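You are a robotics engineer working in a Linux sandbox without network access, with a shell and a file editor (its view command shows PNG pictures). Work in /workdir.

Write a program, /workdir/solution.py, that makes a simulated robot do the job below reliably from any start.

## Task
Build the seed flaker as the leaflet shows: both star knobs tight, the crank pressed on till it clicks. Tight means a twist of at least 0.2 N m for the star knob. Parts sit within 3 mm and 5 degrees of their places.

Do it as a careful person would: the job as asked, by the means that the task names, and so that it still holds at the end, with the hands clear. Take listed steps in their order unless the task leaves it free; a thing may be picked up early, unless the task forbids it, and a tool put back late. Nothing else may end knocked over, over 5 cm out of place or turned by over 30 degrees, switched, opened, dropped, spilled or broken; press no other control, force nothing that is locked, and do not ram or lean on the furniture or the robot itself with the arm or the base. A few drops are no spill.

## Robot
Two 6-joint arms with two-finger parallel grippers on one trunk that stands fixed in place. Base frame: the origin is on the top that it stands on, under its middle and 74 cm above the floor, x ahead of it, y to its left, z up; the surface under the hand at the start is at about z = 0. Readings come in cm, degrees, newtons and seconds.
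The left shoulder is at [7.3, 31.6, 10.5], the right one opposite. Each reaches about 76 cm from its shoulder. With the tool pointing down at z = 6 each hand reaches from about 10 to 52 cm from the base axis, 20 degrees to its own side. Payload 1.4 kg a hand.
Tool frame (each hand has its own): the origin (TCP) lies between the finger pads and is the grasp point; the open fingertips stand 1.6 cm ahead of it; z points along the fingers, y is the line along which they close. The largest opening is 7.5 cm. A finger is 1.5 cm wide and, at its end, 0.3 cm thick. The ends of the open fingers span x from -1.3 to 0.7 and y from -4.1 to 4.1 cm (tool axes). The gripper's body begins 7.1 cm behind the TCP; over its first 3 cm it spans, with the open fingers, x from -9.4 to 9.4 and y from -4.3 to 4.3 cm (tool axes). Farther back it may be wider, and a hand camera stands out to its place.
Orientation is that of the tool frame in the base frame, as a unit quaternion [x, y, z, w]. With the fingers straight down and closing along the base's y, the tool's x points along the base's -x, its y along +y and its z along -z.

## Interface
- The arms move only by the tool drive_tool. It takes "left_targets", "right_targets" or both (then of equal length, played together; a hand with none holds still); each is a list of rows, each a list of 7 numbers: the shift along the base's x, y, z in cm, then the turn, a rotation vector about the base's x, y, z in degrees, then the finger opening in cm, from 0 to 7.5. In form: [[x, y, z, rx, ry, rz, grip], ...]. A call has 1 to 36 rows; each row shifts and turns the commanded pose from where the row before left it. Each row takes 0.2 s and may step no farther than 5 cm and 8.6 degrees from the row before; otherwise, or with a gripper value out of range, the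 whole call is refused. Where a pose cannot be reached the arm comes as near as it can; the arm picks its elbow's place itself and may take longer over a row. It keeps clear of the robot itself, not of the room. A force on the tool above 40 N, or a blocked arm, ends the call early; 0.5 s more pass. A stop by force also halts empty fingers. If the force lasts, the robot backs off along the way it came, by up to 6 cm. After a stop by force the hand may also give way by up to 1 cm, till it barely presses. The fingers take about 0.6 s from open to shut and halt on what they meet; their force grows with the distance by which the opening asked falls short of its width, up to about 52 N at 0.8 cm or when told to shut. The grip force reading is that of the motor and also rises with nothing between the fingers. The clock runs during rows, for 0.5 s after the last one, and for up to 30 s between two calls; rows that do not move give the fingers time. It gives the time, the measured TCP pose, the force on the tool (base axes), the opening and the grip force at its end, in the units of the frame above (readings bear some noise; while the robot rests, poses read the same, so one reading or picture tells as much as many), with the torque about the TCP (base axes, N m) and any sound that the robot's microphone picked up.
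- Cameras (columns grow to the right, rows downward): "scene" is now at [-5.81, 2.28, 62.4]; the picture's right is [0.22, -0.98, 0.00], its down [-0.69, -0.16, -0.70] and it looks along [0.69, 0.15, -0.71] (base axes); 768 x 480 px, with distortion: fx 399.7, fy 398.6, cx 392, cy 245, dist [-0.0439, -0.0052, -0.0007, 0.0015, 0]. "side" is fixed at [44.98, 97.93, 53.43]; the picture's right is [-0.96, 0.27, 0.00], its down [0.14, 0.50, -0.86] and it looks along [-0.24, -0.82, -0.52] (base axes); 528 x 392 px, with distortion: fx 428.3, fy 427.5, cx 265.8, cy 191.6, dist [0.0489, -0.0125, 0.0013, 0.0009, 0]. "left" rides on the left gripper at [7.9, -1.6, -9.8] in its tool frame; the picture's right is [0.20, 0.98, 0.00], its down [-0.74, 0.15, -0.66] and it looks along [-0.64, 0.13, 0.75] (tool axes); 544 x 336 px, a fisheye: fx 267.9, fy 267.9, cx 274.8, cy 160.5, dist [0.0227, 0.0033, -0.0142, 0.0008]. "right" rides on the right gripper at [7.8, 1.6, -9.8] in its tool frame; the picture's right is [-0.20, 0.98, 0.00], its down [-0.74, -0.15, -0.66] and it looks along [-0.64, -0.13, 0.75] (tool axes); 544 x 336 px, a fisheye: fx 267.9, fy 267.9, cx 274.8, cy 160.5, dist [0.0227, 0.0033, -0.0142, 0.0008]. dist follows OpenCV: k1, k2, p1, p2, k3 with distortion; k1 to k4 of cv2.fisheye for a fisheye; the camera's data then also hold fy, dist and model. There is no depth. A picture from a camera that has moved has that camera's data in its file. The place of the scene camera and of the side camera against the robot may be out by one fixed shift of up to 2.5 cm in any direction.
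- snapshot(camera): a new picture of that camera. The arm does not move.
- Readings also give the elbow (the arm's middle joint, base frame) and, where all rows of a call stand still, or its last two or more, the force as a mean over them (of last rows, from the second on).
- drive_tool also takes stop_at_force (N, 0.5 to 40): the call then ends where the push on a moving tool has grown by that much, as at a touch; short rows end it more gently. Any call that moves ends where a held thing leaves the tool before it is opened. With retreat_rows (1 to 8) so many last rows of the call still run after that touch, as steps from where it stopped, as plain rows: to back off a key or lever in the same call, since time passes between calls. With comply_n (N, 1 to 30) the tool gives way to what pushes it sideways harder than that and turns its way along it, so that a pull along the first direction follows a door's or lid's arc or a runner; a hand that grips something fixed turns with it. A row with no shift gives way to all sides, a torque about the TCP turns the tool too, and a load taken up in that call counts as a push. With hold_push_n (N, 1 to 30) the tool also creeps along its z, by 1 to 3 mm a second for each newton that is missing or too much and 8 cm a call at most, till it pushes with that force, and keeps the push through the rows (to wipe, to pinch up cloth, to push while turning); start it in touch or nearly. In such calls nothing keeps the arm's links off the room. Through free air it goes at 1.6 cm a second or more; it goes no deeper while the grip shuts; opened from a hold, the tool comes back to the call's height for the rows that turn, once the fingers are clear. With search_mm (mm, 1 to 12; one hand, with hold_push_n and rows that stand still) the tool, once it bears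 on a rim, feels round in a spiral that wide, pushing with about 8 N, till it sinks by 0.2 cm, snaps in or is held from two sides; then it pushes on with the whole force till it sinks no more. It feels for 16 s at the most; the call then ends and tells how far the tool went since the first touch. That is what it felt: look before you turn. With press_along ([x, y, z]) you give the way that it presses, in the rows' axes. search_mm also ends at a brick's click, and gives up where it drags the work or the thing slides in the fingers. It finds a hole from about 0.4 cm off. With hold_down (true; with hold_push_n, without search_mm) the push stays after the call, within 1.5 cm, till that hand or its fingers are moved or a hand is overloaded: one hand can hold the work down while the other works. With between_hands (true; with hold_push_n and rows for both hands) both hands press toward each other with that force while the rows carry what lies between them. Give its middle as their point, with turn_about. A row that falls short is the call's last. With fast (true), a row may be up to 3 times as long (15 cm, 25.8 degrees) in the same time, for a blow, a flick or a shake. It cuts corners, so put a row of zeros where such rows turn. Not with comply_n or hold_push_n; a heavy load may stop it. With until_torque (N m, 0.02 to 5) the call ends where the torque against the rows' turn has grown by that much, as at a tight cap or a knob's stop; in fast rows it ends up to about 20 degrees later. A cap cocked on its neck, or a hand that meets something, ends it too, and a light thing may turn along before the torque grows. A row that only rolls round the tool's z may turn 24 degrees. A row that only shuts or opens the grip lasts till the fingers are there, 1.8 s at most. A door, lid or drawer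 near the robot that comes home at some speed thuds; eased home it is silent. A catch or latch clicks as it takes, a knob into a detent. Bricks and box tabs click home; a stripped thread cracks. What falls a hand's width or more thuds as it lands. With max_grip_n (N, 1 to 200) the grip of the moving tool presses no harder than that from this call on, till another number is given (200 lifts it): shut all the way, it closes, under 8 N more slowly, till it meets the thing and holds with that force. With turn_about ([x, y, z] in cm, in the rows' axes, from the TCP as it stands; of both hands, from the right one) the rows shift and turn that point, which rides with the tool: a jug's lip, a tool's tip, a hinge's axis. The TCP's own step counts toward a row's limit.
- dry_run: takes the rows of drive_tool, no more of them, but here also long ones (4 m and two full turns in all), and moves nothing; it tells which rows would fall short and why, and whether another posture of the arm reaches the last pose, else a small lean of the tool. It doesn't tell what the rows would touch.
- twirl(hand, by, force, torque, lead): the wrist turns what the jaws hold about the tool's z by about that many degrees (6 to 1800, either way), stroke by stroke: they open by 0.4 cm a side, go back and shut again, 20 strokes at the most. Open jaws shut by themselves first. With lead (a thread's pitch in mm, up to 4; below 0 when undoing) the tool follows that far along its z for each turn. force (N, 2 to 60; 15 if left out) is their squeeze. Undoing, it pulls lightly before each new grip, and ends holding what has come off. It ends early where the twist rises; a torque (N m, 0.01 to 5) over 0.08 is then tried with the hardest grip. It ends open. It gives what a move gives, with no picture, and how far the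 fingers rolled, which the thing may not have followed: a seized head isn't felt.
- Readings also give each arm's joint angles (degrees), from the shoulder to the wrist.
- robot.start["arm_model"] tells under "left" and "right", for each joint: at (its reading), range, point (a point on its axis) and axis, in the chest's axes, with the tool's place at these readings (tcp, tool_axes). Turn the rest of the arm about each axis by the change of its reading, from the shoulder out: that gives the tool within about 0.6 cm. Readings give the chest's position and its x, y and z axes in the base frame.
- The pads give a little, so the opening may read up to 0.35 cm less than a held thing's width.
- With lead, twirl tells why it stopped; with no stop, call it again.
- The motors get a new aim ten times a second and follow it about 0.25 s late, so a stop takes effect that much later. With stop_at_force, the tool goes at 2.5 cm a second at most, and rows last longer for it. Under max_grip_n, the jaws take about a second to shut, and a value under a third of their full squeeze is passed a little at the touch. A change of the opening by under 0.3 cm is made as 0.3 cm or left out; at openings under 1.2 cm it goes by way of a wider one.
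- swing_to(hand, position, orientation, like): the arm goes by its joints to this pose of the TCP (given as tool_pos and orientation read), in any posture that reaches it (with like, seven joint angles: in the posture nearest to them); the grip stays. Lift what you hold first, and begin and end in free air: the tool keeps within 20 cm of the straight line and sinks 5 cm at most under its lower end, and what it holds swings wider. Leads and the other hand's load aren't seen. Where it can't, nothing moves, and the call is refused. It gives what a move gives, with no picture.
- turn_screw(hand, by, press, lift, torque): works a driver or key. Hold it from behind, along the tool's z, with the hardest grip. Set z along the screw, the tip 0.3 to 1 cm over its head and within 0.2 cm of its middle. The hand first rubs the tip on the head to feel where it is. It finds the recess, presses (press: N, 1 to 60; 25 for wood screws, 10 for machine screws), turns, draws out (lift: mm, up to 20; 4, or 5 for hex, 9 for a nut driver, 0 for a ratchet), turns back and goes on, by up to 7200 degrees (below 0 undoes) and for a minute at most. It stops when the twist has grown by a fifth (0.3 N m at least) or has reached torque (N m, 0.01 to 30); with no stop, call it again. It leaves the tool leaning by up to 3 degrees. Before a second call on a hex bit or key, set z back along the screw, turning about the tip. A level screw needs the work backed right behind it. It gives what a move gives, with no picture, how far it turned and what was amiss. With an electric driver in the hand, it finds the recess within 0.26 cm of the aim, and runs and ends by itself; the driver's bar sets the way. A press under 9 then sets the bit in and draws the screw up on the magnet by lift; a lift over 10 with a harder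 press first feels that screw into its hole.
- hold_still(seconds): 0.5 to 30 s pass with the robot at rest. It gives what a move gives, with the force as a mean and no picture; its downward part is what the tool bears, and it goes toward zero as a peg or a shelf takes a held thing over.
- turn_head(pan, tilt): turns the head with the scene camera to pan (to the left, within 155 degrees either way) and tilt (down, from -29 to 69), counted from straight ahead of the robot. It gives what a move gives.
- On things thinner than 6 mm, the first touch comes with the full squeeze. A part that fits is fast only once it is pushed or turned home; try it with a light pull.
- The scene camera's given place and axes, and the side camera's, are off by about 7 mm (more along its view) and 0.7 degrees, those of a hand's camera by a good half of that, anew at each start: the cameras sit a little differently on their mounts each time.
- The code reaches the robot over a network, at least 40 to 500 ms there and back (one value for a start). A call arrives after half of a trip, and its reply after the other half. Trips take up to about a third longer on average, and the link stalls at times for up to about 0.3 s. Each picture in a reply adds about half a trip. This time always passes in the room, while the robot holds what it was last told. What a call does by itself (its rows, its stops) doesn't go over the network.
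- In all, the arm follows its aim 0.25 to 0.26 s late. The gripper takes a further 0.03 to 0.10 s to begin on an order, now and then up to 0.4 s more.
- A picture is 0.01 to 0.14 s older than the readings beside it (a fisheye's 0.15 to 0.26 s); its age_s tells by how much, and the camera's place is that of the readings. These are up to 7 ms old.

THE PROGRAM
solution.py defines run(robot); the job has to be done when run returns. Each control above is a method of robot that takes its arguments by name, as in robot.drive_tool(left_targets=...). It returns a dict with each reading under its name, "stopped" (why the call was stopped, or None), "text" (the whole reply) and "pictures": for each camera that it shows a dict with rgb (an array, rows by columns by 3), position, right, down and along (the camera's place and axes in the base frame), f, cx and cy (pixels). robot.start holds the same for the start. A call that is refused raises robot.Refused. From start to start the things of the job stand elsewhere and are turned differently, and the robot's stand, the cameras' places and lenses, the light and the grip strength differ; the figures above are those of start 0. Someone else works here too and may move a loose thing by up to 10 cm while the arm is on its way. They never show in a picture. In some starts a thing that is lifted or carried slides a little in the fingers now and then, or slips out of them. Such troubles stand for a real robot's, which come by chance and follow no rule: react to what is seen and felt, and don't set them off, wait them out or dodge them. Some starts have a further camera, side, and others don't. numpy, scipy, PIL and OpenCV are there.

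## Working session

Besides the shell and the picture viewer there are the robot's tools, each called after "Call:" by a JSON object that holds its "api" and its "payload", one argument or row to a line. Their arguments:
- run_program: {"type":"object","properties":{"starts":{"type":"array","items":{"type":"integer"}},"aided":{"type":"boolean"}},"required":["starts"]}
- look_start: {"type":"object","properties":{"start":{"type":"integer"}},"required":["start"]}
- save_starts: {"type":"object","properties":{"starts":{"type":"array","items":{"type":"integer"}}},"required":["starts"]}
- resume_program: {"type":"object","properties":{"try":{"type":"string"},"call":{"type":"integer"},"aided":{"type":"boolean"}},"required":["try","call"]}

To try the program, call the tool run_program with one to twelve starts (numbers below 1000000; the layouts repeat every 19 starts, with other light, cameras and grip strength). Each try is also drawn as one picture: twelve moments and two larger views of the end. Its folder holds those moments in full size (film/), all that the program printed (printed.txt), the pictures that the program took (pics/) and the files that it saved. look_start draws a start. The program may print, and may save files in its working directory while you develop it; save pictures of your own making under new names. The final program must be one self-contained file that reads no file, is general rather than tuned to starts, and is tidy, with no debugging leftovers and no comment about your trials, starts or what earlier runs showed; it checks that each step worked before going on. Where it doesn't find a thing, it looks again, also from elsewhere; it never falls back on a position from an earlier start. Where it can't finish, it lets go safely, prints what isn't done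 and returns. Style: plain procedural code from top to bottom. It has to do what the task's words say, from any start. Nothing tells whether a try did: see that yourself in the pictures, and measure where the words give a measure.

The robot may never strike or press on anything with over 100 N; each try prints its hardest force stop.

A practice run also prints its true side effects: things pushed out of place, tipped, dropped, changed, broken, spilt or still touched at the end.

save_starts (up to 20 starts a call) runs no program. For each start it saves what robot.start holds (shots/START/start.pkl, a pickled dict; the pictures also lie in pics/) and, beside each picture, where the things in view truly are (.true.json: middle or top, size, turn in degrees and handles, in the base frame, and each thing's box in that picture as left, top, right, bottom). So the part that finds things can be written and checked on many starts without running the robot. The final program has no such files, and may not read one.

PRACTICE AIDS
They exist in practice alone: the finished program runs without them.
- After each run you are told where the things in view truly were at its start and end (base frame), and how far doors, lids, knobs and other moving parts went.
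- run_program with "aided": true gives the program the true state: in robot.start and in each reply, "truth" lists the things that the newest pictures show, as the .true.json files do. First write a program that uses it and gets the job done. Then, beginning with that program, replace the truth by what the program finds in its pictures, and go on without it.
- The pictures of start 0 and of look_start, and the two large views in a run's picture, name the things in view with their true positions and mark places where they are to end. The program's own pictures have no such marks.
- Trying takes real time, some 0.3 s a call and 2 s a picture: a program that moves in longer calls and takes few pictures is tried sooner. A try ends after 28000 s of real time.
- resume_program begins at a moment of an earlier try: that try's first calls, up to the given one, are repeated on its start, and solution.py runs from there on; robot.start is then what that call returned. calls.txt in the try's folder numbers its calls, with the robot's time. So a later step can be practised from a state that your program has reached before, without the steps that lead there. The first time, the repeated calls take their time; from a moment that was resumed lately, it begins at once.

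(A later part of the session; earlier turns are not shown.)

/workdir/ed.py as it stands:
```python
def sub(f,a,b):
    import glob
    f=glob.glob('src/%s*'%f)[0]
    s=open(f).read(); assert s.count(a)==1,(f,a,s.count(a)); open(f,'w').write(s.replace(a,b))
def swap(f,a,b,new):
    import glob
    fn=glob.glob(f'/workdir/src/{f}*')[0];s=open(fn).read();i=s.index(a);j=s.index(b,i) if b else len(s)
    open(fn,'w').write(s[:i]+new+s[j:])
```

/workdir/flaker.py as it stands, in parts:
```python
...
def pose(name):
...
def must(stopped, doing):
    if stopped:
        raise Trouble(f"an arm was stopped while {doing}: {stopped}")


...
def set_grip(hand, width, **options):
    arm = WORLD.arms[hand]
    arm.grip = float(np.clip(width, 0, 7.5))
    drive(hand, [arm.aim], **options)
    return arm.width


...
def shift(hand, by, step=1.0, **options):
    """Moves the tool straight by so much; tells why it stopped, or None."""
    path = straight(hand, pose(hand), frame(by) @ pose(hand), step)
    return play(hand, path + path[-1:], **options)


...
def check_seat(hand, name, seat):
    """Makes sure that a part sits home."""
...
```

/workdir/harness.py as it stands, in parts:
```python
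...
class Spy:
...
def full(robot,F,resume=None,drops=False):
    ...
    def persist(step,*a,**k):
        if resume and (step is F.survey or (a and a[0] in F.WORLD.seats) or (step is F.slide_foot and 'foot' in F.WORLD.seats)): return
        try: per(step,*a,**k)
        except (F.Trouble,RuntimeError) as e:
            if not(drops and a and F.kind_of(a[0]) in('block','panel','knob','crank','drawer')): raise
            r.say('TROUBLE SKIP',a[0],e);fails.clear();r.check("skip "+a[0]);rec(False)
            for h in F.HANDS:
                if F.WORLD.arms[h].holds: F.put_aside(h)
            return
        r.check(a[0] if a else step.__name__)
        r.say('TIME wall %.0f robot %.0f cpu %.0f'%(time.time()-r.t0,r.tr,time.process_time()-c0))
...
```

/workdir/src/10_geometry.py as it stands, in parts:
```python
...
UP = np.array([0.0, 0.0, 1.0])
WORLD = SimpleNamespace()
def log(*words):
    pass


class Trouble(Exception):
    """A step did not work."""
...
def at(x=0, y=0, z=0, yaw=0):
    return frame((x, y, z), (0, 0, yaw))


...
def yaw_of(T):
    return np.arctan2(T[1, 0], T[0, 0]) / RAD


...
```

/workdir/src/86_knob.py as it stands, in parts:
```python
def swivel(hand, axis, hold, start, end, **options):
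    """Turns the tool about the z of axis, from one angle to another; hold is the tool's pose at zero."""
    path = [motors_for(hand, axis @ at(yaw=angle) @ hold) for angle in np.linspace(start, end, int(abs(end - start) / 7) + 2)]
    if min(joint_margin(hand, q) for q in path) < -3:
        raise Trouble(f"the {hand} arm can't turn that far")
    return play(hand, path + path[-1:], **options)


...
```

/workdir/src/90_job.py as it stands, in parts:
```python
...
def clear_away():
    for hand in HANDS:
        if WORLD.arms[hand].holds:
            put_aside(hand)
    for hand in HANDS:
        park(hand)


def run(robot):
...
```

```bash
cd /workdir && python3 - <<'E'
from ed import sub,swap
sub('86','height, idle, aim = 0.58, [0.05], TIGHT','height, idle, aim, snug = 0.58, [0.05], TIGHT, False')
swap('86','        stopped = swivel(hand, axis @ at(z=height - 0.05)','    raise Trouble(f"the {name} doesn\'t get tight")','''        snug = snug or swivel(hand, axis @ at(z=height - 0.05), hold, 0, -STROKE, until_torque=0.25)
        height = max(0, height - THREAD * STROKE / 360)
        idle += [] if snug else [WORLD.reply[hand + "_wrist_torque"][2]]
        twists = [0 if snug else idle[-1] - np.median(idle)]
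        log("stroke", stroke, "%.2f" % height, WORLD.reply[hand + "_wrist_torque"], snug)
        angle = yaw_of(inv(axis) @ pose(hand) @ inv(hold))
        while (snug or twists[-1] > 0.1) and angle > -STROKE - 2 and arm.width > 2:
            step = 1.5 if twists[-1] > 0.12 else 4
            must(swivel(hand, axis @ at(z=height), hold, angle, angle - step), f"tightening the {name}")
            angle -= step
            twists.append(WORLD.reply[hand + "_wrist_torque"][2] - np.median(idle))
            log("twist", "%.0f %.2f" % (angle, twists[-1]))
            aim = max(aim - 0.001 * (twists[-1] > 0.18), 0.23)
            if min(twists[-2:]) > aim:
                set_grip(hand, 3.6)
                must(shift(hand, 3.2 * UP, 0.7), f"leaving the {name}")
                return check_seat(hand, name, seat)
        snug = max(twists[-3:]) > 0.1 or arm.width <= 2
''')
swap('90','def clear_away():','def run(robot):','')
sub('90','persist(clear_away, tries=3)','persist(recover, True, tries=4)')
E
tail -32 src/86_knob.py; tail -18 src/90_job.py; sed -i 's/r.check(a\[0\] if a else step.__name__)/r.check(str(a[0]) if a else step.__name__)/' harness.py; cat ed.py; sed -n 40,102p src/10_geometry.py
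```

```text
        set_grip(hand, 3.6)
        axis = seat_pose(name, seat)
        must(swivel(hand, axis @ at(z=height), hold, yaw_of(inv(axis) @ pose(hand) @ inv(hold)), 0), "turning back")
        if stroke < 2 or stroke % 5 == 0:
            set_node(name, "foot", seat @ at(z=height), (0.1, 0.1, 0.12, 1, 1, 0))
            if not glance(hand, site_parts(name))[name]:
                loosen(name, *slip_of(name))
                if not glance(other(hand), site_parts(name))[name] and not glance(hand, [name])[name]:
                    lose(name, "has left its stud")
            axis = seat_pose(name, seat)
            height = max(0, (inv(axis) @ pose(name))[2, 3])
        if abs(set_grip(hand, 0) - 2.55) > 0.35:
            raise Trouble(f"the fingers didn't close well on the {name}")
        snug = snug or swivel(hand, axis @ at(z=height - 0.05), hold, 0, -STROKE, until_torque=0.25)
        height = max(0, height - THREAD * STROKE / 360)
        idle += [] if snug else [WORLD.reply[hand + "_wrist_torque"][2]]
        twists = [0 if snug else idle[-1] - np.median(idle)]
        log("stroke", stroke, "%.2f" % height, WORLD.reply[hand + "_wrist_torque"], snug)
        angle = yaw_of(inv(axis) @ pose(hand) @ inv(hold))
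        while (snug or twists[-1] > 0.1) and angle > -STROKE - 2 and arm.width > 2:
            step = 1.5 if twists[-1] > 0.12 else 4
            must(swivel(hand, axis @ at(z=height), hold, angle, angle - step), f"tightening the {name}")
            angle -= step
            twists.append(WORLD.reply[hand + "_wrist_torque"][2] - np.median(idle))
            log("twist", "%.0f %.2f" % (angle, twists[-1]))
            aim = max(aim - 0.001 * (twists[-1] > 0.18), 0.23)
            if min(twists[-2:]) > aim:
                set_grip(hand, 3.6)
                must(shift(hand, 3.2 * UP, 0.7), f"leaving the {name}")
                return check_seat(hand, name, seat)
        snug = max(twists[-3:]) > 0.1 or arm.width <= 2
    raise Trouble(f"the {name} doesn't get tight")
            log("TROUBLE", trouble)
            if attempt == tries - 1:
                raise Trouble(trouble) from None


def run(robot):
    begin(robot)
    try:
        persist(survey, tries=3)
        persist(slide_foot)
        for name in ORDER:
            persist(fit, name)
    except Trouble as trouble:
        print(f"Gave up: {trouble}. Not fitted: {', '.join(name for name in ORDER if name not in WORLD.seats)}.")
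    try:
        persist(recover, True, tries=4)
    except Trouble as trouble:
        print(f"The hands are not clear: {trouble}.")
def sub(f,a,b):
    import glob
    f=glob.glob('src/%s*'%f)[0]
    s=open(f).read(); assert s.count(a)==1,(f,a,s.count(a)); open(f,'w').write(s.replace(a,b))
def swap(f,a,b,new):
    import glob
    fn=glob.glob(f'/workdir/src/{f}*')[0];s=open(fn).read();i=s.index(a);j=s.index(b,i) if b else len(s)
    open(fn,'w').write(s[:i]+new+s[j:])


def at(x=0, y=0, z=0, yaw=0):
    return frame((x, y, z), (0, 0, yaw))


def turned(x=0, y=0, z=0):
    return frame(turn=(x, y, z))


def turn_of(T):
    R = T[:3, :3]
    half = np.array([R[2, 1] - R[1, 2], R[0, 2] - R[2, 0], R[1, 0] - R[0, 1]]) / 2
    if np.trace(R) > 2.9:
        return half * (1 + half @ half / 6) / RAD
    return cv2.Rodrigues(R)[0].ravel() / RAD


def twist(six):
    return frame(six[:3], six[3:])


def twist_of(T):
    return np.concatenate([T[:3, 3], turn_of(T)])


def yaw_of(T):
    return np.arctan2(T[1, 0], T[0, 0]) / RAD


def wrapped(angle, period=360):
    return (angle + period / 2) % period - period / 2


def heading(angle):
    return np.array([np.cos(angle * RAD), np.sin(angle * RAD), 0])


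def bearing(vector):
    return np.arctan2(vector[1], vector[0]) / RAD


def apply(T, points):
    return np.asarray(points) @ T[:3, :3].T + T[:3, 3]


def adjoint(T):
    """Carries a small twist in the frame T over to the frame that T is given in."""
    x, y, z = T[:3, 3] * RAD
    A = np.zeros((6, 6))
    A[:3, :3] = A[3:, 3:] = T[:3, :3]
    A[:3, 3:] = np.array([[0, -z, y], [z, 0, -x], [-y, x, 0]]) @ T[:3, :3]
    return A


def between(A, B, share):
    R = frame(turn=turn_of(B @ inv(A)) * share)[:3, :3] @ A[:3, :3]
    return frame(A[:3, 3] + (B[:3, 3] - A[:3, 3]) * share, R)


def tool_at(point, azimuth=0, tilt=0, lean=0):
    """A tool pose that points down, tilted forward about its closing line and leant sideways."""
    return at(*point, azimuth) @ turned(x=lean) @ turned(y=180 - tilt)
```

```bash
cd /workdir && sed -n 1,447p src/40_vision.py; sed -n 510,545p src/40_vision.py
```

```text
# ------------------------------------------------------------------------------------------ seeing
# A colour is a range of log(red / green), of log(green / blue) and of brightness.

COLOURS = {"green": ((-0.9, -0.15), (0.1, 0.7), (0.08, 1)), "red": ((0.65, 3), (-0.3, 0.45), (0.12, 1)),
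           "copper": ((0.5, 1.7), (0.4, 2), (0.06, 0.85)), "wood": ((0.17, 0.65), (0.22, 1.0), (0.14, 1.1)),
           "brass": ((0.08, 0.55), (0.65, 3), (0.05, 1.1)), "steel": ((-0.13, 0.13), (-0.16, 0.16), (0.1, 1.1)),
           "cream": ((-0.08, 0.14), (-0.05, 0.3), (0.36, 1.1))}
DIRECTIONS = 8
TRAY_HALVES = np.array([(15.5, 14.3), (15.5, 16.8)])
SOFT_EDGES = {"long": 0.1, "short": 0.1, "crank": 0.08, "lid": 0.06}
NOTHING = [], np.zeros((0, 4))


def to_pixels(lens, q):
    x, y, z, k = q[..., 0], q[..., 1], q[..., 2], lens["dist"]
    if lens["model"] == "fisheye":
        r = np.hypot(x, y) + 1e-9
        t = np.arctan2(r, z)
        s = t * t
        s = np.where(t < 1.3, t * (1 + s * (k[0] + s * (k[1] + s * (k[2] + s * k[3])))), 9) / r
        u, v = x * s, y * s
    else:
        a, b = np.clip(x / np.maximum(z, 0.01), -1.6, 1.6), np.clip(y / np.maximum(z, 0.01), -1.6, 1.6)
        s = a * a + b * b
        gain = 1 + s * (k[0] + s * (k[1] + s * k[4]))
        u = a * gain + 2 * k[2] * a * b + k[3] * (s + 2 * a * a)
        v = b * gain + k[2] * (s + 2 * b * b) + 2 * k[3] * a * b
    return np.stack([lens["f"] * u + lens["cx"], lens["fy"] * v + lens["cy"]], -1)


def in_view(lens, uv):
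    """Which pixels show the room, not the lens's rim or the gripper's own body."""
    rows, columns = lens["rgb"].shape[:2]
    u, v = uv[..., 0], uv[..., 1]
    inside = (u > 4) & (u < columns - 5) & (v > 4) & (v < rows - 5)
    if lens["model"] == "fisheye":
        inside &= (np.hypot(u - lens["cx"], v - lens["cy"]) < 275) & (v < 250)
    return inside


def sample(image, uv):
    grid = uv.reshape(len(uv), -1, 2).astype(np.float32)
    values = cv2.remap(image, grid, None, cv2.INTER_LINEAR, borderMode=cv2.BORDER_REPLICATE)
    return values.reshape(uv.shape[:-1] + image.shape[2:])


def look_up(maps, uv, layer):
    _, rows, columns = maps.shape
    u = np.clip(uv[..., 0] + 0.5, 0, columns - 1).astype(np.int32)
    v = np.clip(uv[..., 1] + 0.5, 0, rows - 1).astype(np.int32)
    return maps.ravel()[(layer * rows + v) * columns + u]


def take(camera):
    raw = WORLD.robot.snapshot(camera=camera)["pictures"][camera]
    if camera in HANDS:
        note_tool(camera, read_camera(raw) @ inv(WORLD.arms[camera].mount))
    return developed(camera, raw)


def developed(camera, raw):
    eye = camera + " eye"
    if camera not in HANDS and (eye not in WORLD.nodes or norm(twist_of(inv(WORLD.head) @ read_camera(raw))) > 0.1):
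        WORLD.head = read_camera(raw)
        set_node(eye, None, WORLD.head, [1.3, 1.3, 1.5, 0.7, 0.7, 0.7])
    image = cv2.GaussianBlur(raw["rgb"].astype(np.float32) / 255, (0, 0), 0.7)
    return SimpleNamespace(camera=camera, eye=eye, lens=raw, image=image, maps={}, robot=robot_screens(camera),
                           taken_from=pose(eye))


def keep(picture, slot):
    """Gives the picture a node of its own, so that it can still be used when the camera has moved on."""
    set_node(f"picture {slot}", picture.eye, at())
    picture.eye = f"picture {slot}"
    hand_over(picture.eye, None)
    return picture


def colour_map(picture, colour):
    """How well each pixel has that colour, once the cast of the light is taken out."""
    if "hues" not in picture.maps:
        logs = np.log(picture.image + 0.02)
        hues = logs[..., :2] - logs[..., 1:]
        grey = (np.abs(hues) < 0.25).all(2) & (picture.image.max(2) < 0.97) & (picture.image[..., 1] > 0.15)
        cast = np.median(hues[grey], axis=0) if grey.any() else 0
        picture.maps["hues"] = np.dstack([hues - cast, picture.image.max(2)])
    if colour not in picture.maps:
        low, high = np.array(COLOURS[colour], np.float32).T
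        inside = np.minimum(picture.maps["hues"] - low, high - picture.maps["hues"]).min(2)
        picture.maps[colour] = np.clip(inside / 0.08 + 0.6, 0, 1)
        if colour == "cream":
            picture.maps[colour] *= 0.4 + 0.6 * tray_map(picture)
        if colour == "steel":
            root = np.sqrt(picture.image[..., 1])
            grain = cv2.blur(np.abs(root - cv2.GaussianBlur(root, (0, 0), 2)), (7, 7))
            picture.maps[colour] *= np.clip(grain / 0.008 - 0.5, 0, 1)
    return picture.maps[colour]


def tray_map(picture):
    """Where the trays are in the picture: only against them does a pale colour tell much."""
    mask = np.zeros(picture.image.shape[:2], np.float32)
    for tray in WORLD.trays:
        xs, ys = (np.linspace(0.8 - h, h - 0.8, 9) for h in tray.half)
        uv = to_pixels(picture.lens, apply(inv(pose(picture.eye)) @ tray.T, corners(xs, ys, [0.7]))).reshape(9, 9, 2)
        for i, j in product(range(8), repeat=2):
            cell = uv[i:i + 2, j:j + 2].reshape(4, 2)[[0, 1, 3, 2]]
            if np.abs(cell).max() < 1000:
                cv2.fillConvexPoly(mask, cell.astype(np.int32), 1)
    return mask


def edge_maps(picture, reach):
    """For each direction of the normal, how clear an edge runs within about reach pixels."""
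    if "edges" not in picture.maps:
        root = np.sqrt(picture.image + 0.01)
        gx, gy = cv2.Sobel(root, -1, 1, 0, scale=0.25), cv2.Sobel(root, -1, 0, 1, scale=0.25)
        xx, xy, yy = (cv2.transform(a * b, np.ones((1, 3))) for a, b in ((gx, gx), (gx, gy), (gy, gy)))
        layers = []
        for k in range(DIRECTIONS):
            c, s = (float(x) for x in heading(180 * k / DIRECTIONS)[:2])
            across = xx * c * c + 2 * xy * c * s + yy * s * s
            strength = np.sqrt(np.abs(across))
            clear = np.maximum(strength - 1.5 * np.sqrt(np.abs(xx + yy - across)) - 0.012, 0)
            step = (round(s * 1.3), round(c * 1.3))
            crest = (strength >= np.roll(strength, step, (0, 1))) & (strength >= np.roll(strength, np.negative(step), (0, 1)))
            layers.append(crest * clear / (clear + 0.03))
        picture.maps["edges"] = layers
    reach = min((1, 2, 4, 8), key=lambda r: abs(np.log(r / reach)))
    if reach not in picture.maps:
        disc = cv2.getStructuringElement(cv2.MORPH_ELLIPSE, (2 * int(reach * 0.8 + 0.5) + 1,) * 2)
        maps = np.array([cv2.GaussianBlur(cv2.dilate(m, disc), (0, 0), reach * 0.6) for m in picture.maps["edges"]])
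        maps[:, [0, -1]] = maps[:, :, [0, -1]] = 0.2
        picture.maps[reach] = maps
    return picture.maps[reach]


def layer_of(normals):
    return np.round(np.arctan2(normals[..., 1], normals[..., 0]) / np.pi * DIRECTIONS).astype(int) % DIRECTIONS


def gripper_bodies(T, width):
    return [(FINGERS[s], T @ at(y=s * width / 2)) for s in (-1, 1)] + [(PALM, T)]


def link_balls(hand, q):
    """Balls that cover the arm up to the gripper: rows of middle and radius."""
    arm = WORLD.arms[hand]
    _, points, axes = chain(arm, q + arm.errors[:6])
    path = [points[0] - 2 * UP] + [points[1] + (points[2] - points[1]) * s for s in (0, 0.25, 0.5, 0.75, 1)]
    path += [points[2] + (points[3] - points[2]) * s for s in (0.25, 0.5, 0.75, 1)]
    path += [points[4] - 6 * axes[4] * arm.axes[4, 0], points[4], points[5]]
    return np.c_[np.array(path), [6, 6, 5, 4.5, 5, 6, 6.5, 5.5, 5, 5, 5, 4.5, 4.5]]


def robot_screens(camera, angles=None):
    """What of the robot may hide things from that camera: bodies with how much to grow them, and balls."""
    own, bodies, balls = [], [], [np.zeros((0, 4))]
    for hand in HANDS:
        q = (angles or {}).get(hand, WORLD.arms[hand].q)
        gripper = gripper_bodies(true_tool(hand, q), WORLD.arms[hand].width)
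        if hand == camera:
            own = [(shape, T, 0.07) for shape, T in gripper[:2]]
        else:
            bodies += [(shape, T, 0.15) for shape, T in gripper]
            balls.append(link_balls(hand, q))
    return own, bodies, np.vstack(balls)


def part_screens(skip=()):
    return [(shape_of(name), pose(name), -0.03) for name in sorted(WORLD.found) if name not in skip]


def screens(picture, name=None):
    """All that may hide that part in the picture."""
    own, bodies, balls = picture.robot
    change = pose(picture.eye) @ inv(picture.taken_from)
    return [(shape, change @ T, grow) for shape, T, grow in own] + bodies + part_screens([name]), balls


def unhidden(points, eye, covers):
    """Which of the points, in the base frame, can be seen from eye."""
    bodies, balls = covers
    rays = points - eye
    lengths = norm(rays, axis=1)
    rays = rays / lengths[:, None]
    middles = np.vstack([balls[:, :3]] + [apply(T, shape["middle"]) for shape, T, _ in bodies]) - eye
    radii = np.r_[balls[:, 3], [shape["radius"] + 0.2 for shape, _, _ in bodies]][:, None]
    along = np.clip(middles @ rays.T, 0, lengths)
    crossed = (middles ** 2).sum(1)[:, None] - 2 * along * (middles @ rays.T) + along ** 2 < radii ** 2
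    free = ~crossed[:len(balls)].any(0)
    for near, (shape, T, grow) in zip(crossed[len(balls):], bodies):
        near = near & free
        if near.any():
            back = inv(T)
            free[near] = ~behind(shape, apply(back, points[near]), apply(back, eye), grow)
    return free


def edges_in_sight(lens, camera_pose, shape, T, covers):
    eye = apply(inv(T), camera_pose[:3, 3])
    edges = outline(shape, eye)
    edges = edges[in_view(lens, to_pixels(lens, apply(inv(camera_pose) @ T, edges[:, :3])))]
    edges = edges[~behind(shape, edges[:, :3], eye, -0.03)]
    return edges[unhidden(apply(T, edges[:, :3]), camera_pose[:3, 3], covers)]


def projected(lens, T, edges):
    """Pixels, normals and weights of edge points, and how the pixels move with a twist of the shape."""
    R, points = T[:3, :3], edges[:, :3]
    q = apply(T, points)
    uvs = to_pixels(lens, q + np.vstack([np.zeros(3), R.T * 0.01])[:, None])
    shift = (uvs[1:] - uvs[0]).transpose(1, 2, 0) / 0.01
    moves = np.concatenate([shift, np.cross(points[:, None], shift) * RAD], 2)
    along = np.einsum("nij,nj->ni", shift, edges[:, 3:6])
    scale = norm(along, axis=1) + 1e-9
    normals = along[:, ::-1] * (-1, 1) / scale[:, None]
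    return uvs[0], normals, np.minimum(scale * 0.05, 3 * edges[:, 6]), moves


def edge_offsets(picture, uv, normals, slack):
    """How far along each normal the nearest clear edge lies, and how clear it is."""
    reach = max(2.5, round(2.5 * slack)) + 1
    steps = np.arange(-reach, reach + 0.1, 0.5)
    line_points = uv[:, None] + normals[:, None] * steps[:, None]
    aside = (normals[:, ::-1] * (-1.3, 1.3))[:, None]
    profile = sum(sample(picture.image, line_points + k * aside) for k in (-1, 0, 1)) / 3
    slope = norm(profile[:, 4:] - profile[:, :-4], axis=2) / (2 * np.sqrt(profile.mean((1, 2)) + 0.01))[:, None]
    left, mid, right, steps = slope[:, :-2], slope[:, 1:-1], slope[:, 2:], steps[3:-3]
    merit = (mid >= left) * (mid > right) * (mid > 0.015) * mid / (mid + 0.06) * np.exp(-0.5 * (steps / slack) ** 2)
    best = np.arange(len(uv)), merit.argmax(1)
    a, b, c = left[best], mid[best], right[best]
    offsets = steps[best[1]] + 0.5 * np.clip(0.5 * (a - c) / np.minimum(a - 2 * b + c, -1e-6), -0.5, 0.5)
    return offsets, (merit[best] > 0) * b * b / (b * b + 0.04 ** 2)


def rough_twists(picture, T, edges, cover):
    """The few twists, as likely as cover allows, that lay the edges best on those of the picture."""
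    uv, normals, weights, moves = projected(picture.lens, T, edges[::1 + len(edges) // 140])
    across = np.einsum("ni,nij->nj", normals, moves)
    weights, layers, sure = weights / weights.sum(), layer_of(normals), inv(cover)
    metric = across.T @ (across * weights[:, None])
    size = np.sqrt(np.trace(metric @ cover))
    best, count = np.zeros((1, 6)), 1200 if size > 4 else 300
    while size > 0.6:
        spread = np.linalg.cholesky(inv(sure + metric * 2 / size ** 2) if len(best) > 1 else cover * 1.5)
        tries = np.vstack([best, best[WORLD.dice.integers(len(best), size=count)]
                           + WORLD.dice.normal(size=(count, 6)) @ spread.T])
        places = uv + (tries @ moves.reshape(-1, 6).T).reshape(len(tries), -1, 2)
        merit = look_up(edge_maps(picture, size * 0.55), places, layers) @ weights
        merit -= 0.004 * np.einsum("ni,ni->n", tries @ sure, tries)
        best, size = [], size * 0.65
        for _ in range(10):
            best.append(tries[merit.argmax()])
            apart = tries - best[-1]
            merit[np.einsum("ni,ni->n", apart @ metric, apart) < max(size * 0.6, 0.8) ** 2] -= 9
        best = np.array(best)
    return best[:3]


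def snapped(picture, T, edges, cover, start, slacks):
    """Draws the edges onto those of the picture, beginning at the pose start."""
    sure, now = inv(cover), start
    uv, normals = projected(picture.lens, now, edges)[:2]
    across = np.abs(normals @ uv.T - (normals * uv).sum(1)[:, None])
    gaps = (uv ** 2).sum(1) - 2 * uv @ uv.T + (uv ** 2).sum(1)[:, None]
    crowded = ((across > 0.7) & (across < 2.8) & (gaps < 30) & (np.abs(normals @ normals.T) > 0.97)).any(1)
    for slack in slacks:
        uv, normals, weights, moves = projected(picture.lens, now, edges)
        weights = weights * np.where(crowded, 0.3, 1)
        offsets, clear = edge_offsets(picture, uv, normals, slack)
        across = np.einsum("ni,nij->nj", normals, moves)
        trust = weights * clear / (1 + (offsets / (0.7 * slack)) ** 2) / (0.5 * slack) ** 2
        information, pull = across.T @ (across * trust[:, None]), across.T @ (trust * offsets)
        step = np.linalg.solve(information + sure, pull - sure @ twist_of(inv(T) @ now))
        now = now @ twist(step)
    hits = weights * np.minimum(clear * 2, 1) * np.exp(-0.5 * ((offsets - across @ step) / 0.8) ** 2)
    moved = twist_of(inv(T) @ now)
    return SimpleNamespace(T=now, information=information, pull=pull - information @ step, amount=weights.sum(),
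                           quality=hits.sum() / weights.sum(), surprise=moved @ sure @ moved,
                           edges=edges, hits=hits / weights)


def fitted(picture, shape, T, cover, covers):
    """The best fit of a shape that is believed at T in the base frame, or None if too little of it shows."""
    camera, cover = pose(picture.eye), cover + np.eye(6) * 1e-5
    seen = inv(camera) @ T
    edges = edges_in_sight(picture.lens, camera, shape, T, covers)
    if len(edges) < 12:
        return None
    fits = [snapped(picture, seen, edges, cover, seen @ twist(x), (1.3, 1.1, 0.9))
            for x in rough_twists(picture, seen, edges, cover)]
    best = max(fits, key=lambda fit: fit.quality - 0.004 * fit.surprise)
    edges = edges_in_sight(picture.lens, camera, shape, camera @ best.T, covers)
    return snapped(picture, seen, edges, cover, best.T, (1.0, 0.9, 0.9)) if len(edges) >= 12 else None


def colour_share(picture, shape, T, covers):
    """How much of what shows of the shape has its colour."""
    points = apply(T, shape["spots"])
    uv = to_pixels(picture.lens, apply(inv(pose(picture.eye)), points))
    shown = in_view(picture.lens, uv) & unhidden(points, pose(picture.eye)[:3, 3], covers)
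    values = [look_up(colour_map(picture, tint)[None], place, 0)
              for tint, place, ok in zip(shape["tints"], uv, shown) if ok]
    return (sum(values) + 0.6) / (len(values) + 1)


def measure(picture, name, slip=0):
    """Fits a part in the picture, or gives None if too little of it shows; slip is a further covariance."""
    shape, covers = shape_of(name), screens(picture, name)
    fit = fitted(picture, shape, pose(name), doubt(name, picture.eye) + slip, covers)
    if fit is None or fit.amount < 3:
        return None
    fit.colour = colour_share(picture, shape, pose(picture.eye) @ fit.T, covers)
    fit.quality += SOFT_EDGES.get(kind_of(name), 0)
    fit.good = fit.quality > (0.55 if fit.colour > 0.3 else 0.66) and fit.surprise < 50
    return fit


def slip_of(name):
    """How a part may have shifted unseen: in the fingers, in its seat or on the top."""
    parent = WORLD.nodes[name].parent
    if parent in HANDS:
        return IN_FINGERS, pose(parent) @ at(z=1)
    if parent == "foot":
        axes = frame(pose(name)[:3, 3], pose("foot")[:3, :3])
        if name in WORLD.seats:
            return (0.06, 0.06, 0.02, 0.7, 0.7, 0.5), axes
        return np.r_[0.06 + 0.3 * np.abs(PLACES[name].way), 1.5, 1.5, 0.7], axes
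    tips = pose(name)[2, 2] < 0.998 or kind_of(name) in ("side", "panel")
    return SLIDING * 0.7 + LEANING * 0.5 * tips, at(*middle_of(name))


def track(picture, name):
    """Refines a part's pose: True if it was seen, False if it isn't where believed, None if out of sight."""
    fit, holder = measure(picture, name), WORLD.nodes[name].parent
    remote = holder in HANDS and holder != picture.camera
    loose, slip = (holder, (4 * PLAY, pose(holder))) if remote else (name, slip_of(name))
    if fit is not None and fit.amount > (15 if remote or name in WORLD.seats else 6) and (fit.quality < 0.72 or not fit.good):
        wide = measure(picture, name, spread_of(name, *slip))
        if wide is not None and wide.good and wide.quality > fit.quality + 0.12 and wide.amount > 0.7 * fit.amount:
            loosen(loose, *slip)
            fit = wide
    if fit is not None and fit.good:
        learn(name, picture.eye, fit.T, fit.information, fit.pull)
    return fit and fit.good


def track_all(picture, names):
    """Tracks the parts, the large ones first, as they steady the camera's pose for the small ones."""
    eye = pose(picture.eye)[:3, 3]
    order = sorted(names, key=lambda name: (norm(pose(name)[:3, 3] - eye) / shape_of(name)["radius"], name))
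    return {name: track(picture, name) for name in order}


def track_fingers(picture):
    """Refines the place of a hand's camera from the edges of its fingers."""
    hand, both = picture.camera, new_shape()
    for shape, T in gripper_bodies(at(), WORLD.arms[hand].width)[:2]:
        both["edges"].append(np.c_[apply(T, shape["edges"][:, :3]), shape["edges"][:, 3:]])
        for solid in shape["solids"][:2]:
            add_solid(both, apply(T, solid), None)
    fit = fitted(picture, finished(both), pose(hand), doubt(hand, picture.eye), NOTHING)
    if fit is not None and fit.quality > 0.4:
        learn(hand, picture.eye, fit.T, fit.information * 0.5, fit.pull * 0.5)
    return fit


def floor_under(points):
    """The height of the tray or the top under these points."""
    heights = np.zeros(np.shape(points)[:-1])
    for tray in WORLD.trays:
        heights[(np.abs(apply(inv(tray.T), points)[..., :2]) < tray.half).all(-1)] = 0.4
    return heights


def placings(picture, name, places, rests):
    """The most promising resting poses of a part over these places, by its colours and edges."""
    shape, camera, lens = shape_of(name), pose(picture.eye), picture.lens
    back, tints = inv(camera), sorted(set(shape["tints"]))
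    colours, layers = np.array([colour_map(picture, t) for t in tints]), np.searchsorted(tints, shape["tints"])
    places = places + floor_under(places)[:, None] * UP
    found, covers = [], screens(picture)
    for rest in rests:
        middles = places + apply(rest, shape["middle"])[2] * UP
        uv = to_pixels(lens, apply(back, middles))
        halo = int(shape["radius"] * 0.3 * lens["f"] / np.median(norm(middles - camera[:3, 3], axis=1))) * 2 + 3
        near = in_view(lens, uv) & (look_up(cv2.blur(colours.max(0), (halo, halo))[None], uv, 0) > 0.15)
        near[near] = unhidden(middles[near], camera[:3, 3], covers)
        period = shape["period"] if abs(rest[2, 2]) > 0.99 else 360
        yaws = np.linspace(0, period, int(period * RAD * shape["radius"] / 1.0) + 1, endpoint=False)
        cells = np.floor(places[near, :2] / 12) @ (1, 100)
        for cell, yaw in product(np.unique(cells), yaws):
            group = places[near][cells == cell]
            T = at(yaw=yaw) @ rest
            shifts = (group @ back[:3, :3].T)[:, None].astype(np.float32)
            uv = to_pixels(lens, apply(back @ T, shape["spots"]).astype(np.float32) + shifts)
            tinted = look_up(colours, uv, layers).mean(1)
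            keep = tinted > max(0.3, 0.6 * tinted.max())
            if not keep.any():
                continue
            group, shifts, tinted, middle = group[keep], shifts[keep], tinted[keep], frame(group[keep].mean(0)) @ T
            eye = apply(inv(middle), camera[:3, 3])
            edges = outline(shape, eye)
            edges = edges[::1 + len(edges) // 160]
            edges = edges[~behind(shape, edges[:, :3], eye, -0.03)]
            _, normals, weights, _ = projected(lens, back @ middle, edges)
            uv = to_pixels(lens, apply(back @ T, edges[:, :3]).astype(np.float32) + shifts)
            maps = edge_maps(picture, 0.3 * lens["f"] / norm(eye))
            merit = look_up(maps, uv, layer_of(normals)) @ weights / weights.sum() + 0.4 * tinted
            for _ in range(2):
                i = merit.argmax()
                found.append((merit[i], frame(group[i]) @ T))
                merit[norm(group - group[i], axis=1) < 1.5] = 0
    best = []
    for _, T in sorted(found, key=lambda pair: -pair[0]):
        if len(best) < min(4 + 4 * len(rests), 40) and all(norm(twist_of(inv(T) @ other) / (1, 1, 0.5, 25, 25, 25)) > 1 for other in best):
            best.append(T)
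    return best


def evidence(picture, name):
    """How much the picture speaks for the part being where it is believed, or against it."""
    fit = measure(picture, name)
    if fit is None:
        return 0, None
    return (fit.quality + 0.5 * min(fit.colour, 0.8) - 0.004 * fit.surprise - 0.92) * np.sqrt(fit.amount), fit


def middle_of(name):
    return apply(pose(name), shape_of(name)["middle"])


def set_resting(name, T, sigma):
    set_node(name, None, T, sigma, at(*apply(T, shape_of(name)["middle"])))


def laid_flat(T, rest):
    """The pose nearest to T that has the height and the slant of rest."""
    return at(*T[:2, 3], rest[2, 3], yaw_of(T @ inv(rest))) @ frame(turn=rest[:3, :3])


def grid(middle, half):
    """Places half a centimetre apart in a rectangle on the top."""
    return np.stack(np.meshgrid(*[np.arange(-h, h, 0.5) + m for m, h in zip(middle, half)], 0), -1).reshape(-1, 3)


        return 0
    profile = np.median(np.log(sample(picture.image, uv[shown]).mean(2) + 0.02), axis=0)
    first, second = profile[5:-5] - profile[:-10], profile[5:-5] - profile[10:]
    contrast = (np.minimum(np.abs(first), np.abs(second)) * (first * second > 0)).max()
    frontal = (eye - points) @ normal / norm(eye - points, axis=1)
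    return np.clip(contrast / 0.1 - 1.6, -1, 1) * np.mean(np.clip(frontal / 0.35 - 1, 0, 1) * shown)


def find_trays(picture):
    """The two dark trays on the bright top, the left one first; none if one of them doesn't show."""
    xs, ys, eye = np.arange(0, 72, 0.25), np.arange(-50, 90, 0.25), pose(picture.eye)
    points = np.stack(np.meshgrid(xs, ys, 0.7), -1)[:, :, 0]
    uv = to_pixels(picture.lens, apply(inv(eye), points))
    shown = in_view(picture.lens, uv)
    shown[shown] = unhidden(points[shown], eye[:3, 3], (picture.robot[1], picture.robot[2]))
    colours = sample(picture.image, uv)
    colours /= np.percentile(colours[shown], 80, axis=0)
    grey = np.ptp(np.log(colours + 0.02), axis=2) < 0.35
    dark = (np.clip((0.52 - colours.mean(2)) / 0.15, -1, 1) * (grey & shown)).astype(np.float32)
    around = np.stack(np.meshgrid(*[np.arange(-22, 22.1, 0.25)] * 2, 0), -1)[:, :, 0]
    trays = []
    for half, side in zip(TRAY_HALVES, (1, -1)):
        tries = []
        for yaw in range(-20, 21):
            outside = (np.abs(apply(at(yaw=-yaw), around)[..., :2]) - half).max(2)
            rim = -outside * np.exp(-0.5 * outside ** 2)
            merit = cv2.filter2D(dark, -1, rim / np.abs(rim).sum(), borderType=cv2.BORDER_CONSTANT)
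            merit[side * (ys - 20) < 0] = 0
            tries.append((merit.max(), *points.reshape(-1, 3)[merit.argmax(), :2], 0, yaw))
        log("tray", np.round(max(tries), 2))
        if max(tries)[0] < 0.3:
            return []
        trays.append(SimpleNamespace(T=at(*max(tries)[1:]), half=half))
    return trays
```

```bash
cd /workdir && cat > lint.py <<'E'
import ast,sys,collections
src=open(sys.argv[1]).read();t=ast.parse(src)
loads=collections.Counter(n.id for n in ast.walk(t) if isinstance(n,ast.Name) and isinstance(n.ctx,ast.Load))
top=set()
for n in t.body:
    if isinstance(n,(ast.FunctionDef,ast.ClassDef)): top.add(n.name)
    if isinstance(n,ast.Assign): top|={m.id for x in n.targets for m in ast.walk(x) if isinstance(m,ast.Name)}
    if isinstance(n,(ast.Import,ast.ImportFrom)): top|={(a.asname or a.name) for a in n.names}
print('unused top',[x for x in top if not loads[x]])
import builtins
calls=collections.defaultdict(list)
for n in ast.walk(t):
    if isinstance(n,ast.Call) and isinstance(n.func,ast.Name): calls[n.func.id].append(n)
for f in t.body:
    if not isinstance(f,ast.FunctionDef): continue
    st={n.id for n in ast.walk(f) if isinstance(n,ast.Name) and isinstance(n.ctx,ast.Store)}|{a.arg for a in ast.walk(f) if isinstance(a,ast.arg)}|{g.name for g in ast.walk(f) if isinstance(g,ast.FunctionDef) and g is not f}|{h.name for h in ast.walk(f) if isinstance(h,ast.ExceptHandler)}
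    ld={n.id for n in ast.walk(f) if isinstance(n,ast.Name) and isinstance(n.ctx,ast.Load)}
    if st-ld-{'_'}: print(f.name,'unused',st-ld-{'_'})
    if ld-st-top-set(dir(builtins)): print(f.name,'UNDEFINED',ld-st-top-set(dir(builtins)))
    if st&top: print(f.name,'shadows',st&top)
    a=f.args.args
    for i,p in enumerate(a[len(a)-len(f.args.defaults):],len(a)-len(f.args.defaults)):
        if not any(len(c.args)>i or any(k.arg in(p.arg,None) for k in c.keywords) or any(isinstance(x,ast.Starred) for x in c.args) for c in calls[f.name]): print(f.name,'param never given',p.arg)
print('lines',src.count('\n'),'long',[(i+1,len(l)) for i,l in enumerate(src.split('\n')) if len(l)>125])
E
./final v/sol.py; python3 lint.py v/sol.py; sed -n 1,135p src/20_shapes.py
```

```text
unused top ['run']
frame shadows {'shift'}
wrapped param never given period
tool_at param never given lean
finished shadows {'keep'}
behind shadows {'enter'}
relative shadows {'other'}
relative_sensitivity shadows {'other'}
doubt shadows {'other'}
exchange shadows {'other'}
learn shadows {'other'}
chain shadows {'shift'}
bend shadows {'offsets'}
sample shadows {'grid'}
edge_maps shadows {'reach'}
robot_screens param never given angles
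projected shadows {'shift'}
edge_offsets shadows {'offsets', 'reach'}
snapped shadows {'offsets'}
fitted shadows {'fit'}
colour_share shadows {'place'}
measure shadows {'fit'}
track shadows {'fit'}
track_fingers shadows {'fit'}
placings shadows {'other', 'keep'}
evidence shadows {'fit'}
search shadows {'fit'}
travel param never given skip
park shadows {'place'}
viewpoint shadows {'place'}
is_held shadows {'fit', 'shift'}
watch unused {'shape'}
enter unused {'across'}
put unused {'across'}
lines 2520 long [(770, 126), (983, 126), (1061, 139), (1113, 142), (1391, 135), (1662, 127), (1666, 132), (1677, 133), (1678, 127), (1693, 143), (1743, 131), (1776, 128), (1813, 133), (1814, 130), (1822, 139), (1837, 140), (2014, 132), (2042, 126), (2169, 136), (2191, 126), (2203, 129), (2313, 126)]
# ------------------------------------------------------------------------------------------ shapes
# A shape has sharp edges (rows of point, direction and share of the edge), cones whose outline
# depends on the view, and convex solids with a colour each.

ALONG_X, ALONG_Y = turned(y=90), turned(x=-90)
FOOT_TOP, SLOT_FLOOR, SIDE_TOP, AXLE_HEIGHT, PLATE_TOP, STUD_TIP = 2.6, 1.0, 12.5, 9.05, 13.5, 14.2
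SIDE_X, NOTCH_Y, GROOVE_Y = 4.0, 1.65, 3.92
FAR = 4.5


def new_shape():
    return {"edges": [np.zeros((0, 7))], "cones": [], "solids": [], "colours": []}


def line(a, b, step=0.4):
    a, b = np.array(a, float), np.array(b, float)
    n = max(1, int(norm(b - a) / step))
    rows = np.empty((n, 7))
    rows[:, :3] = a + (b - a) * (np.arange(n)[:, None] + 0.5) / n
    rows[:, 3:6], rows[:, 6] = (b - a) / norm(b - a), 1 / n
    return rows


def ring(T, radius, first=0, span=360):
    n = int(max(span / 30, radius * span * RAD / 0.4))
    a = (first + span * (np.arange(n) + 0.5) / n) * RAD
    c, s = np.cos(a), np.sin(a)
    return np.c_[apply(T, np.c_[radius * c, radius * s, 0 * a]), np.c_[-s, c, 0 * a] @ T[:3, :3].T,
                 np.full(n, span / 90 / n)]


def corners(xs, ys, zs):
    return np.array(list(product(xs, ys, zs)), float)


def add_solid(shape, points, colour):
    shape["solids"].append(np.array(points, float))
    shape["colours"].append(colour)


def add_path(shape, points, closed=True, step=0.4):
    ends = list(points[1:]) + list(points[:1] if closed else [])
    shape["edges"] += [line(a, b, step) for a, b in zip(points, ends)]


def add_rectangle(shape, xs, ys, z, step=0.4):
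    add_path(shape, corners(xs, ys, [z])[[0, 1, 3, 2]], step=step)


def add_box(shape, xs, ys, zs, colour, step=0.4):
    for z in zs:
        add_rectangle(shape, xs, ys, z, step)
    shape["edges"] += [line((x, y, zs[0]), (x, y, zs[1]), step) for x in xs for y in ys]
    add_solid(shape, corners(xs, ys, zs), colour)


def add_lathe(shape, T, profile, rims, colour):
    """A turned body about the z of T; profile is (z, radius) pairs, rims picks the sharp ones."""
    circle = np.array([heading(a) for a in range(0, 360, 24)])
    shape["edges"] += [ring(T @ at(z=profile[i][0]), profile[i][1]) for i in rims]
    for (z0, r0), (z1, r1) in zip(profile, profile[1:]):
        shape["cones"].append((T, z0, r0, z1, r1))
        add_solid(shape, apply(T, np.vstack([circle * r0 + z0 * UP, circle * r1 + z1 * UP])), colour)


def add_rounded_rims(shape, a, b, radius, heights):
    for z, s in product(heights, (-1, 1)):
        shape["edges"] += [line((radius - a, s * b, z), (a - radius, s * b, z), 0.55),
                           line((s * a, radius - b, z), (s * a, b - radius, z), 0.55),
                           ring(at(s * (a - radius), s * (b - radius), z), radius, 90 - 90 * s, 90),
                           ring(at(-s * (a - radius), s * (b - radius), z), radius, 180 - 90 * s, 90)]


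def distinct(rows, grain=0.001):
    return rows[np.unique((rows / grain).round() + 0.0, axis=0, return_index=True)[1]]


def finished(shape, period=360, tumbles=(), rack=None):
    """Adds what the searches and the clearance checks need.

    period is the symmetry about z, tumbles are the turns into the other ways in which the shape can lie,
    and rack is its height in its rack.
    """
    faces, points, spots, tints = [], [], [], []
    for solid, colour in zip(shape["solids"], shape["colours"]):
        planes = distinct(ConvexHull(solid).equations)
        faces.append(distinct(np.vstack([planes, np.c_[np.eye(3), -solid.max(0)], np.c_[-np.eye(3), solid.min(0)]])))
        touching = (np.abs(solid @ planes[:, :3].T + planes[:, 3]) < 0.01).astype(int)
        for i, j in zip(*np.nonzero(np.triu(touching @ touching.T >= 2, 1))):
            if norm(solid[i] - solid[j]) > 1.2:
                points.append(line(solid[i], solid[j], 0.7)[:, :3])
        points.append(solid)
        inner = (solid + (solid.mean(0) - solid) * 0.4)[::max(1, len(solid) // 7)]
        spots += list(inner)
        tints += [colour] * len(inner)
    points = distinct(np.vstack(points), 0.25)
    middle = (points.min(0) + points.max(0)) / 2
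    keep = [i for i, tint in enumerate(tints) if tint]
    keep = keep[::1 + len(keep) // 32]
    slants = [turned(x=tilt) @ at(yaw=yaw) for tilt in range(18, 170, 24)
              for yaw in np.linspace(0, period, int(period * np.sin(tilt * RAD) / 30) + 1, endpoint=False)]
    rests, slants = ([at(*-apply(R, middle)[:2], -apply(R, points)[:, 2].min()) @ R for R in turns]
                     for turns in ([turned(*turn) for turn in [(0, 0), *tumbles]], slants))
    shape.update(edges=np.vstack(shape["edges"]), planes=np.vstack(faces), points=points,
                 starts=np.cumsum([0] + [len(f) for f in faces[:-1]]), middle=middle,
                 radius=norm(points - middle, axis=1).max(), spots=np.array(spots)[keep],
                 tints=[tints[i] for i in keep], rests=rests, laid_out=rests[:1] + [at(z=rack)] * bool(rack),
                 slants=slants, period=period)
    return shape


def foot_shape():
    """Its label is on the face towards -y."""
    shape = new_shape()
    add_rounded_rims(shape, 7.48, 6.48, 0.8, (0, FOOT_TOP))
    for s in (-1, 1):
        for z in (SLOT_FLOOR, FOOT_TOP):
            add_rectangle(shape, (s * SIDE_X - 0.76, s * SIDE_X + 0.76), (-4.86, 4.86), z, 0.5)
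        add_solid(shape, np.vstack([corners((-7.45, 7.45), (s * 4.86, s * 5.9), (0, FOOT_TOP)),
                                    corners((-6.9, 6.9), [s * 6.45], (0, FOOT_TOP))]), "green")
        add_solid(shape, corners((s * 4.76, s * 7.45), (-5.5, 5.5), (0, FOOT_TOP)), "green")
    add_solid(shape, corners((-3.24, 3.24), (-5.5, 5.5), (0, FOOT_TOP)), "green")
    add_solid(shape, corners((-7, 7), (-6, 6), (0, SLOT_FLOOR)), None)
    return finished(shape, period=180)


def side_shape():
    """Its grooves are in the face towards +x."""
    shape = new_shape()
    t, w, h, notch, floor, deep = 0.7, 4.79, 11.5, 7.55, 5.5, 0.25
    n0, n1, g0, g1 = NOTCH_Y - 0.55, NOTCH_Y + 0.55, GROOVE_Y - 0.26, GROOVE_Y + 0.26
    add_rectangle(shape, (-t, t), (-n0, n0), h, 0.45)
    for s in (-1, 1):
        add_path(shape, [(-t, s * 2.4, 0), (-t, s * w, 0), (t, s * w, 0), (t, s * 2.4, 0)], False, 0.35)
        add_path(shape, [(x, s * y, h) for x, y in ((-t, n1), (t, n1), (t, g0), (deep, g0), (deep, g1),
```

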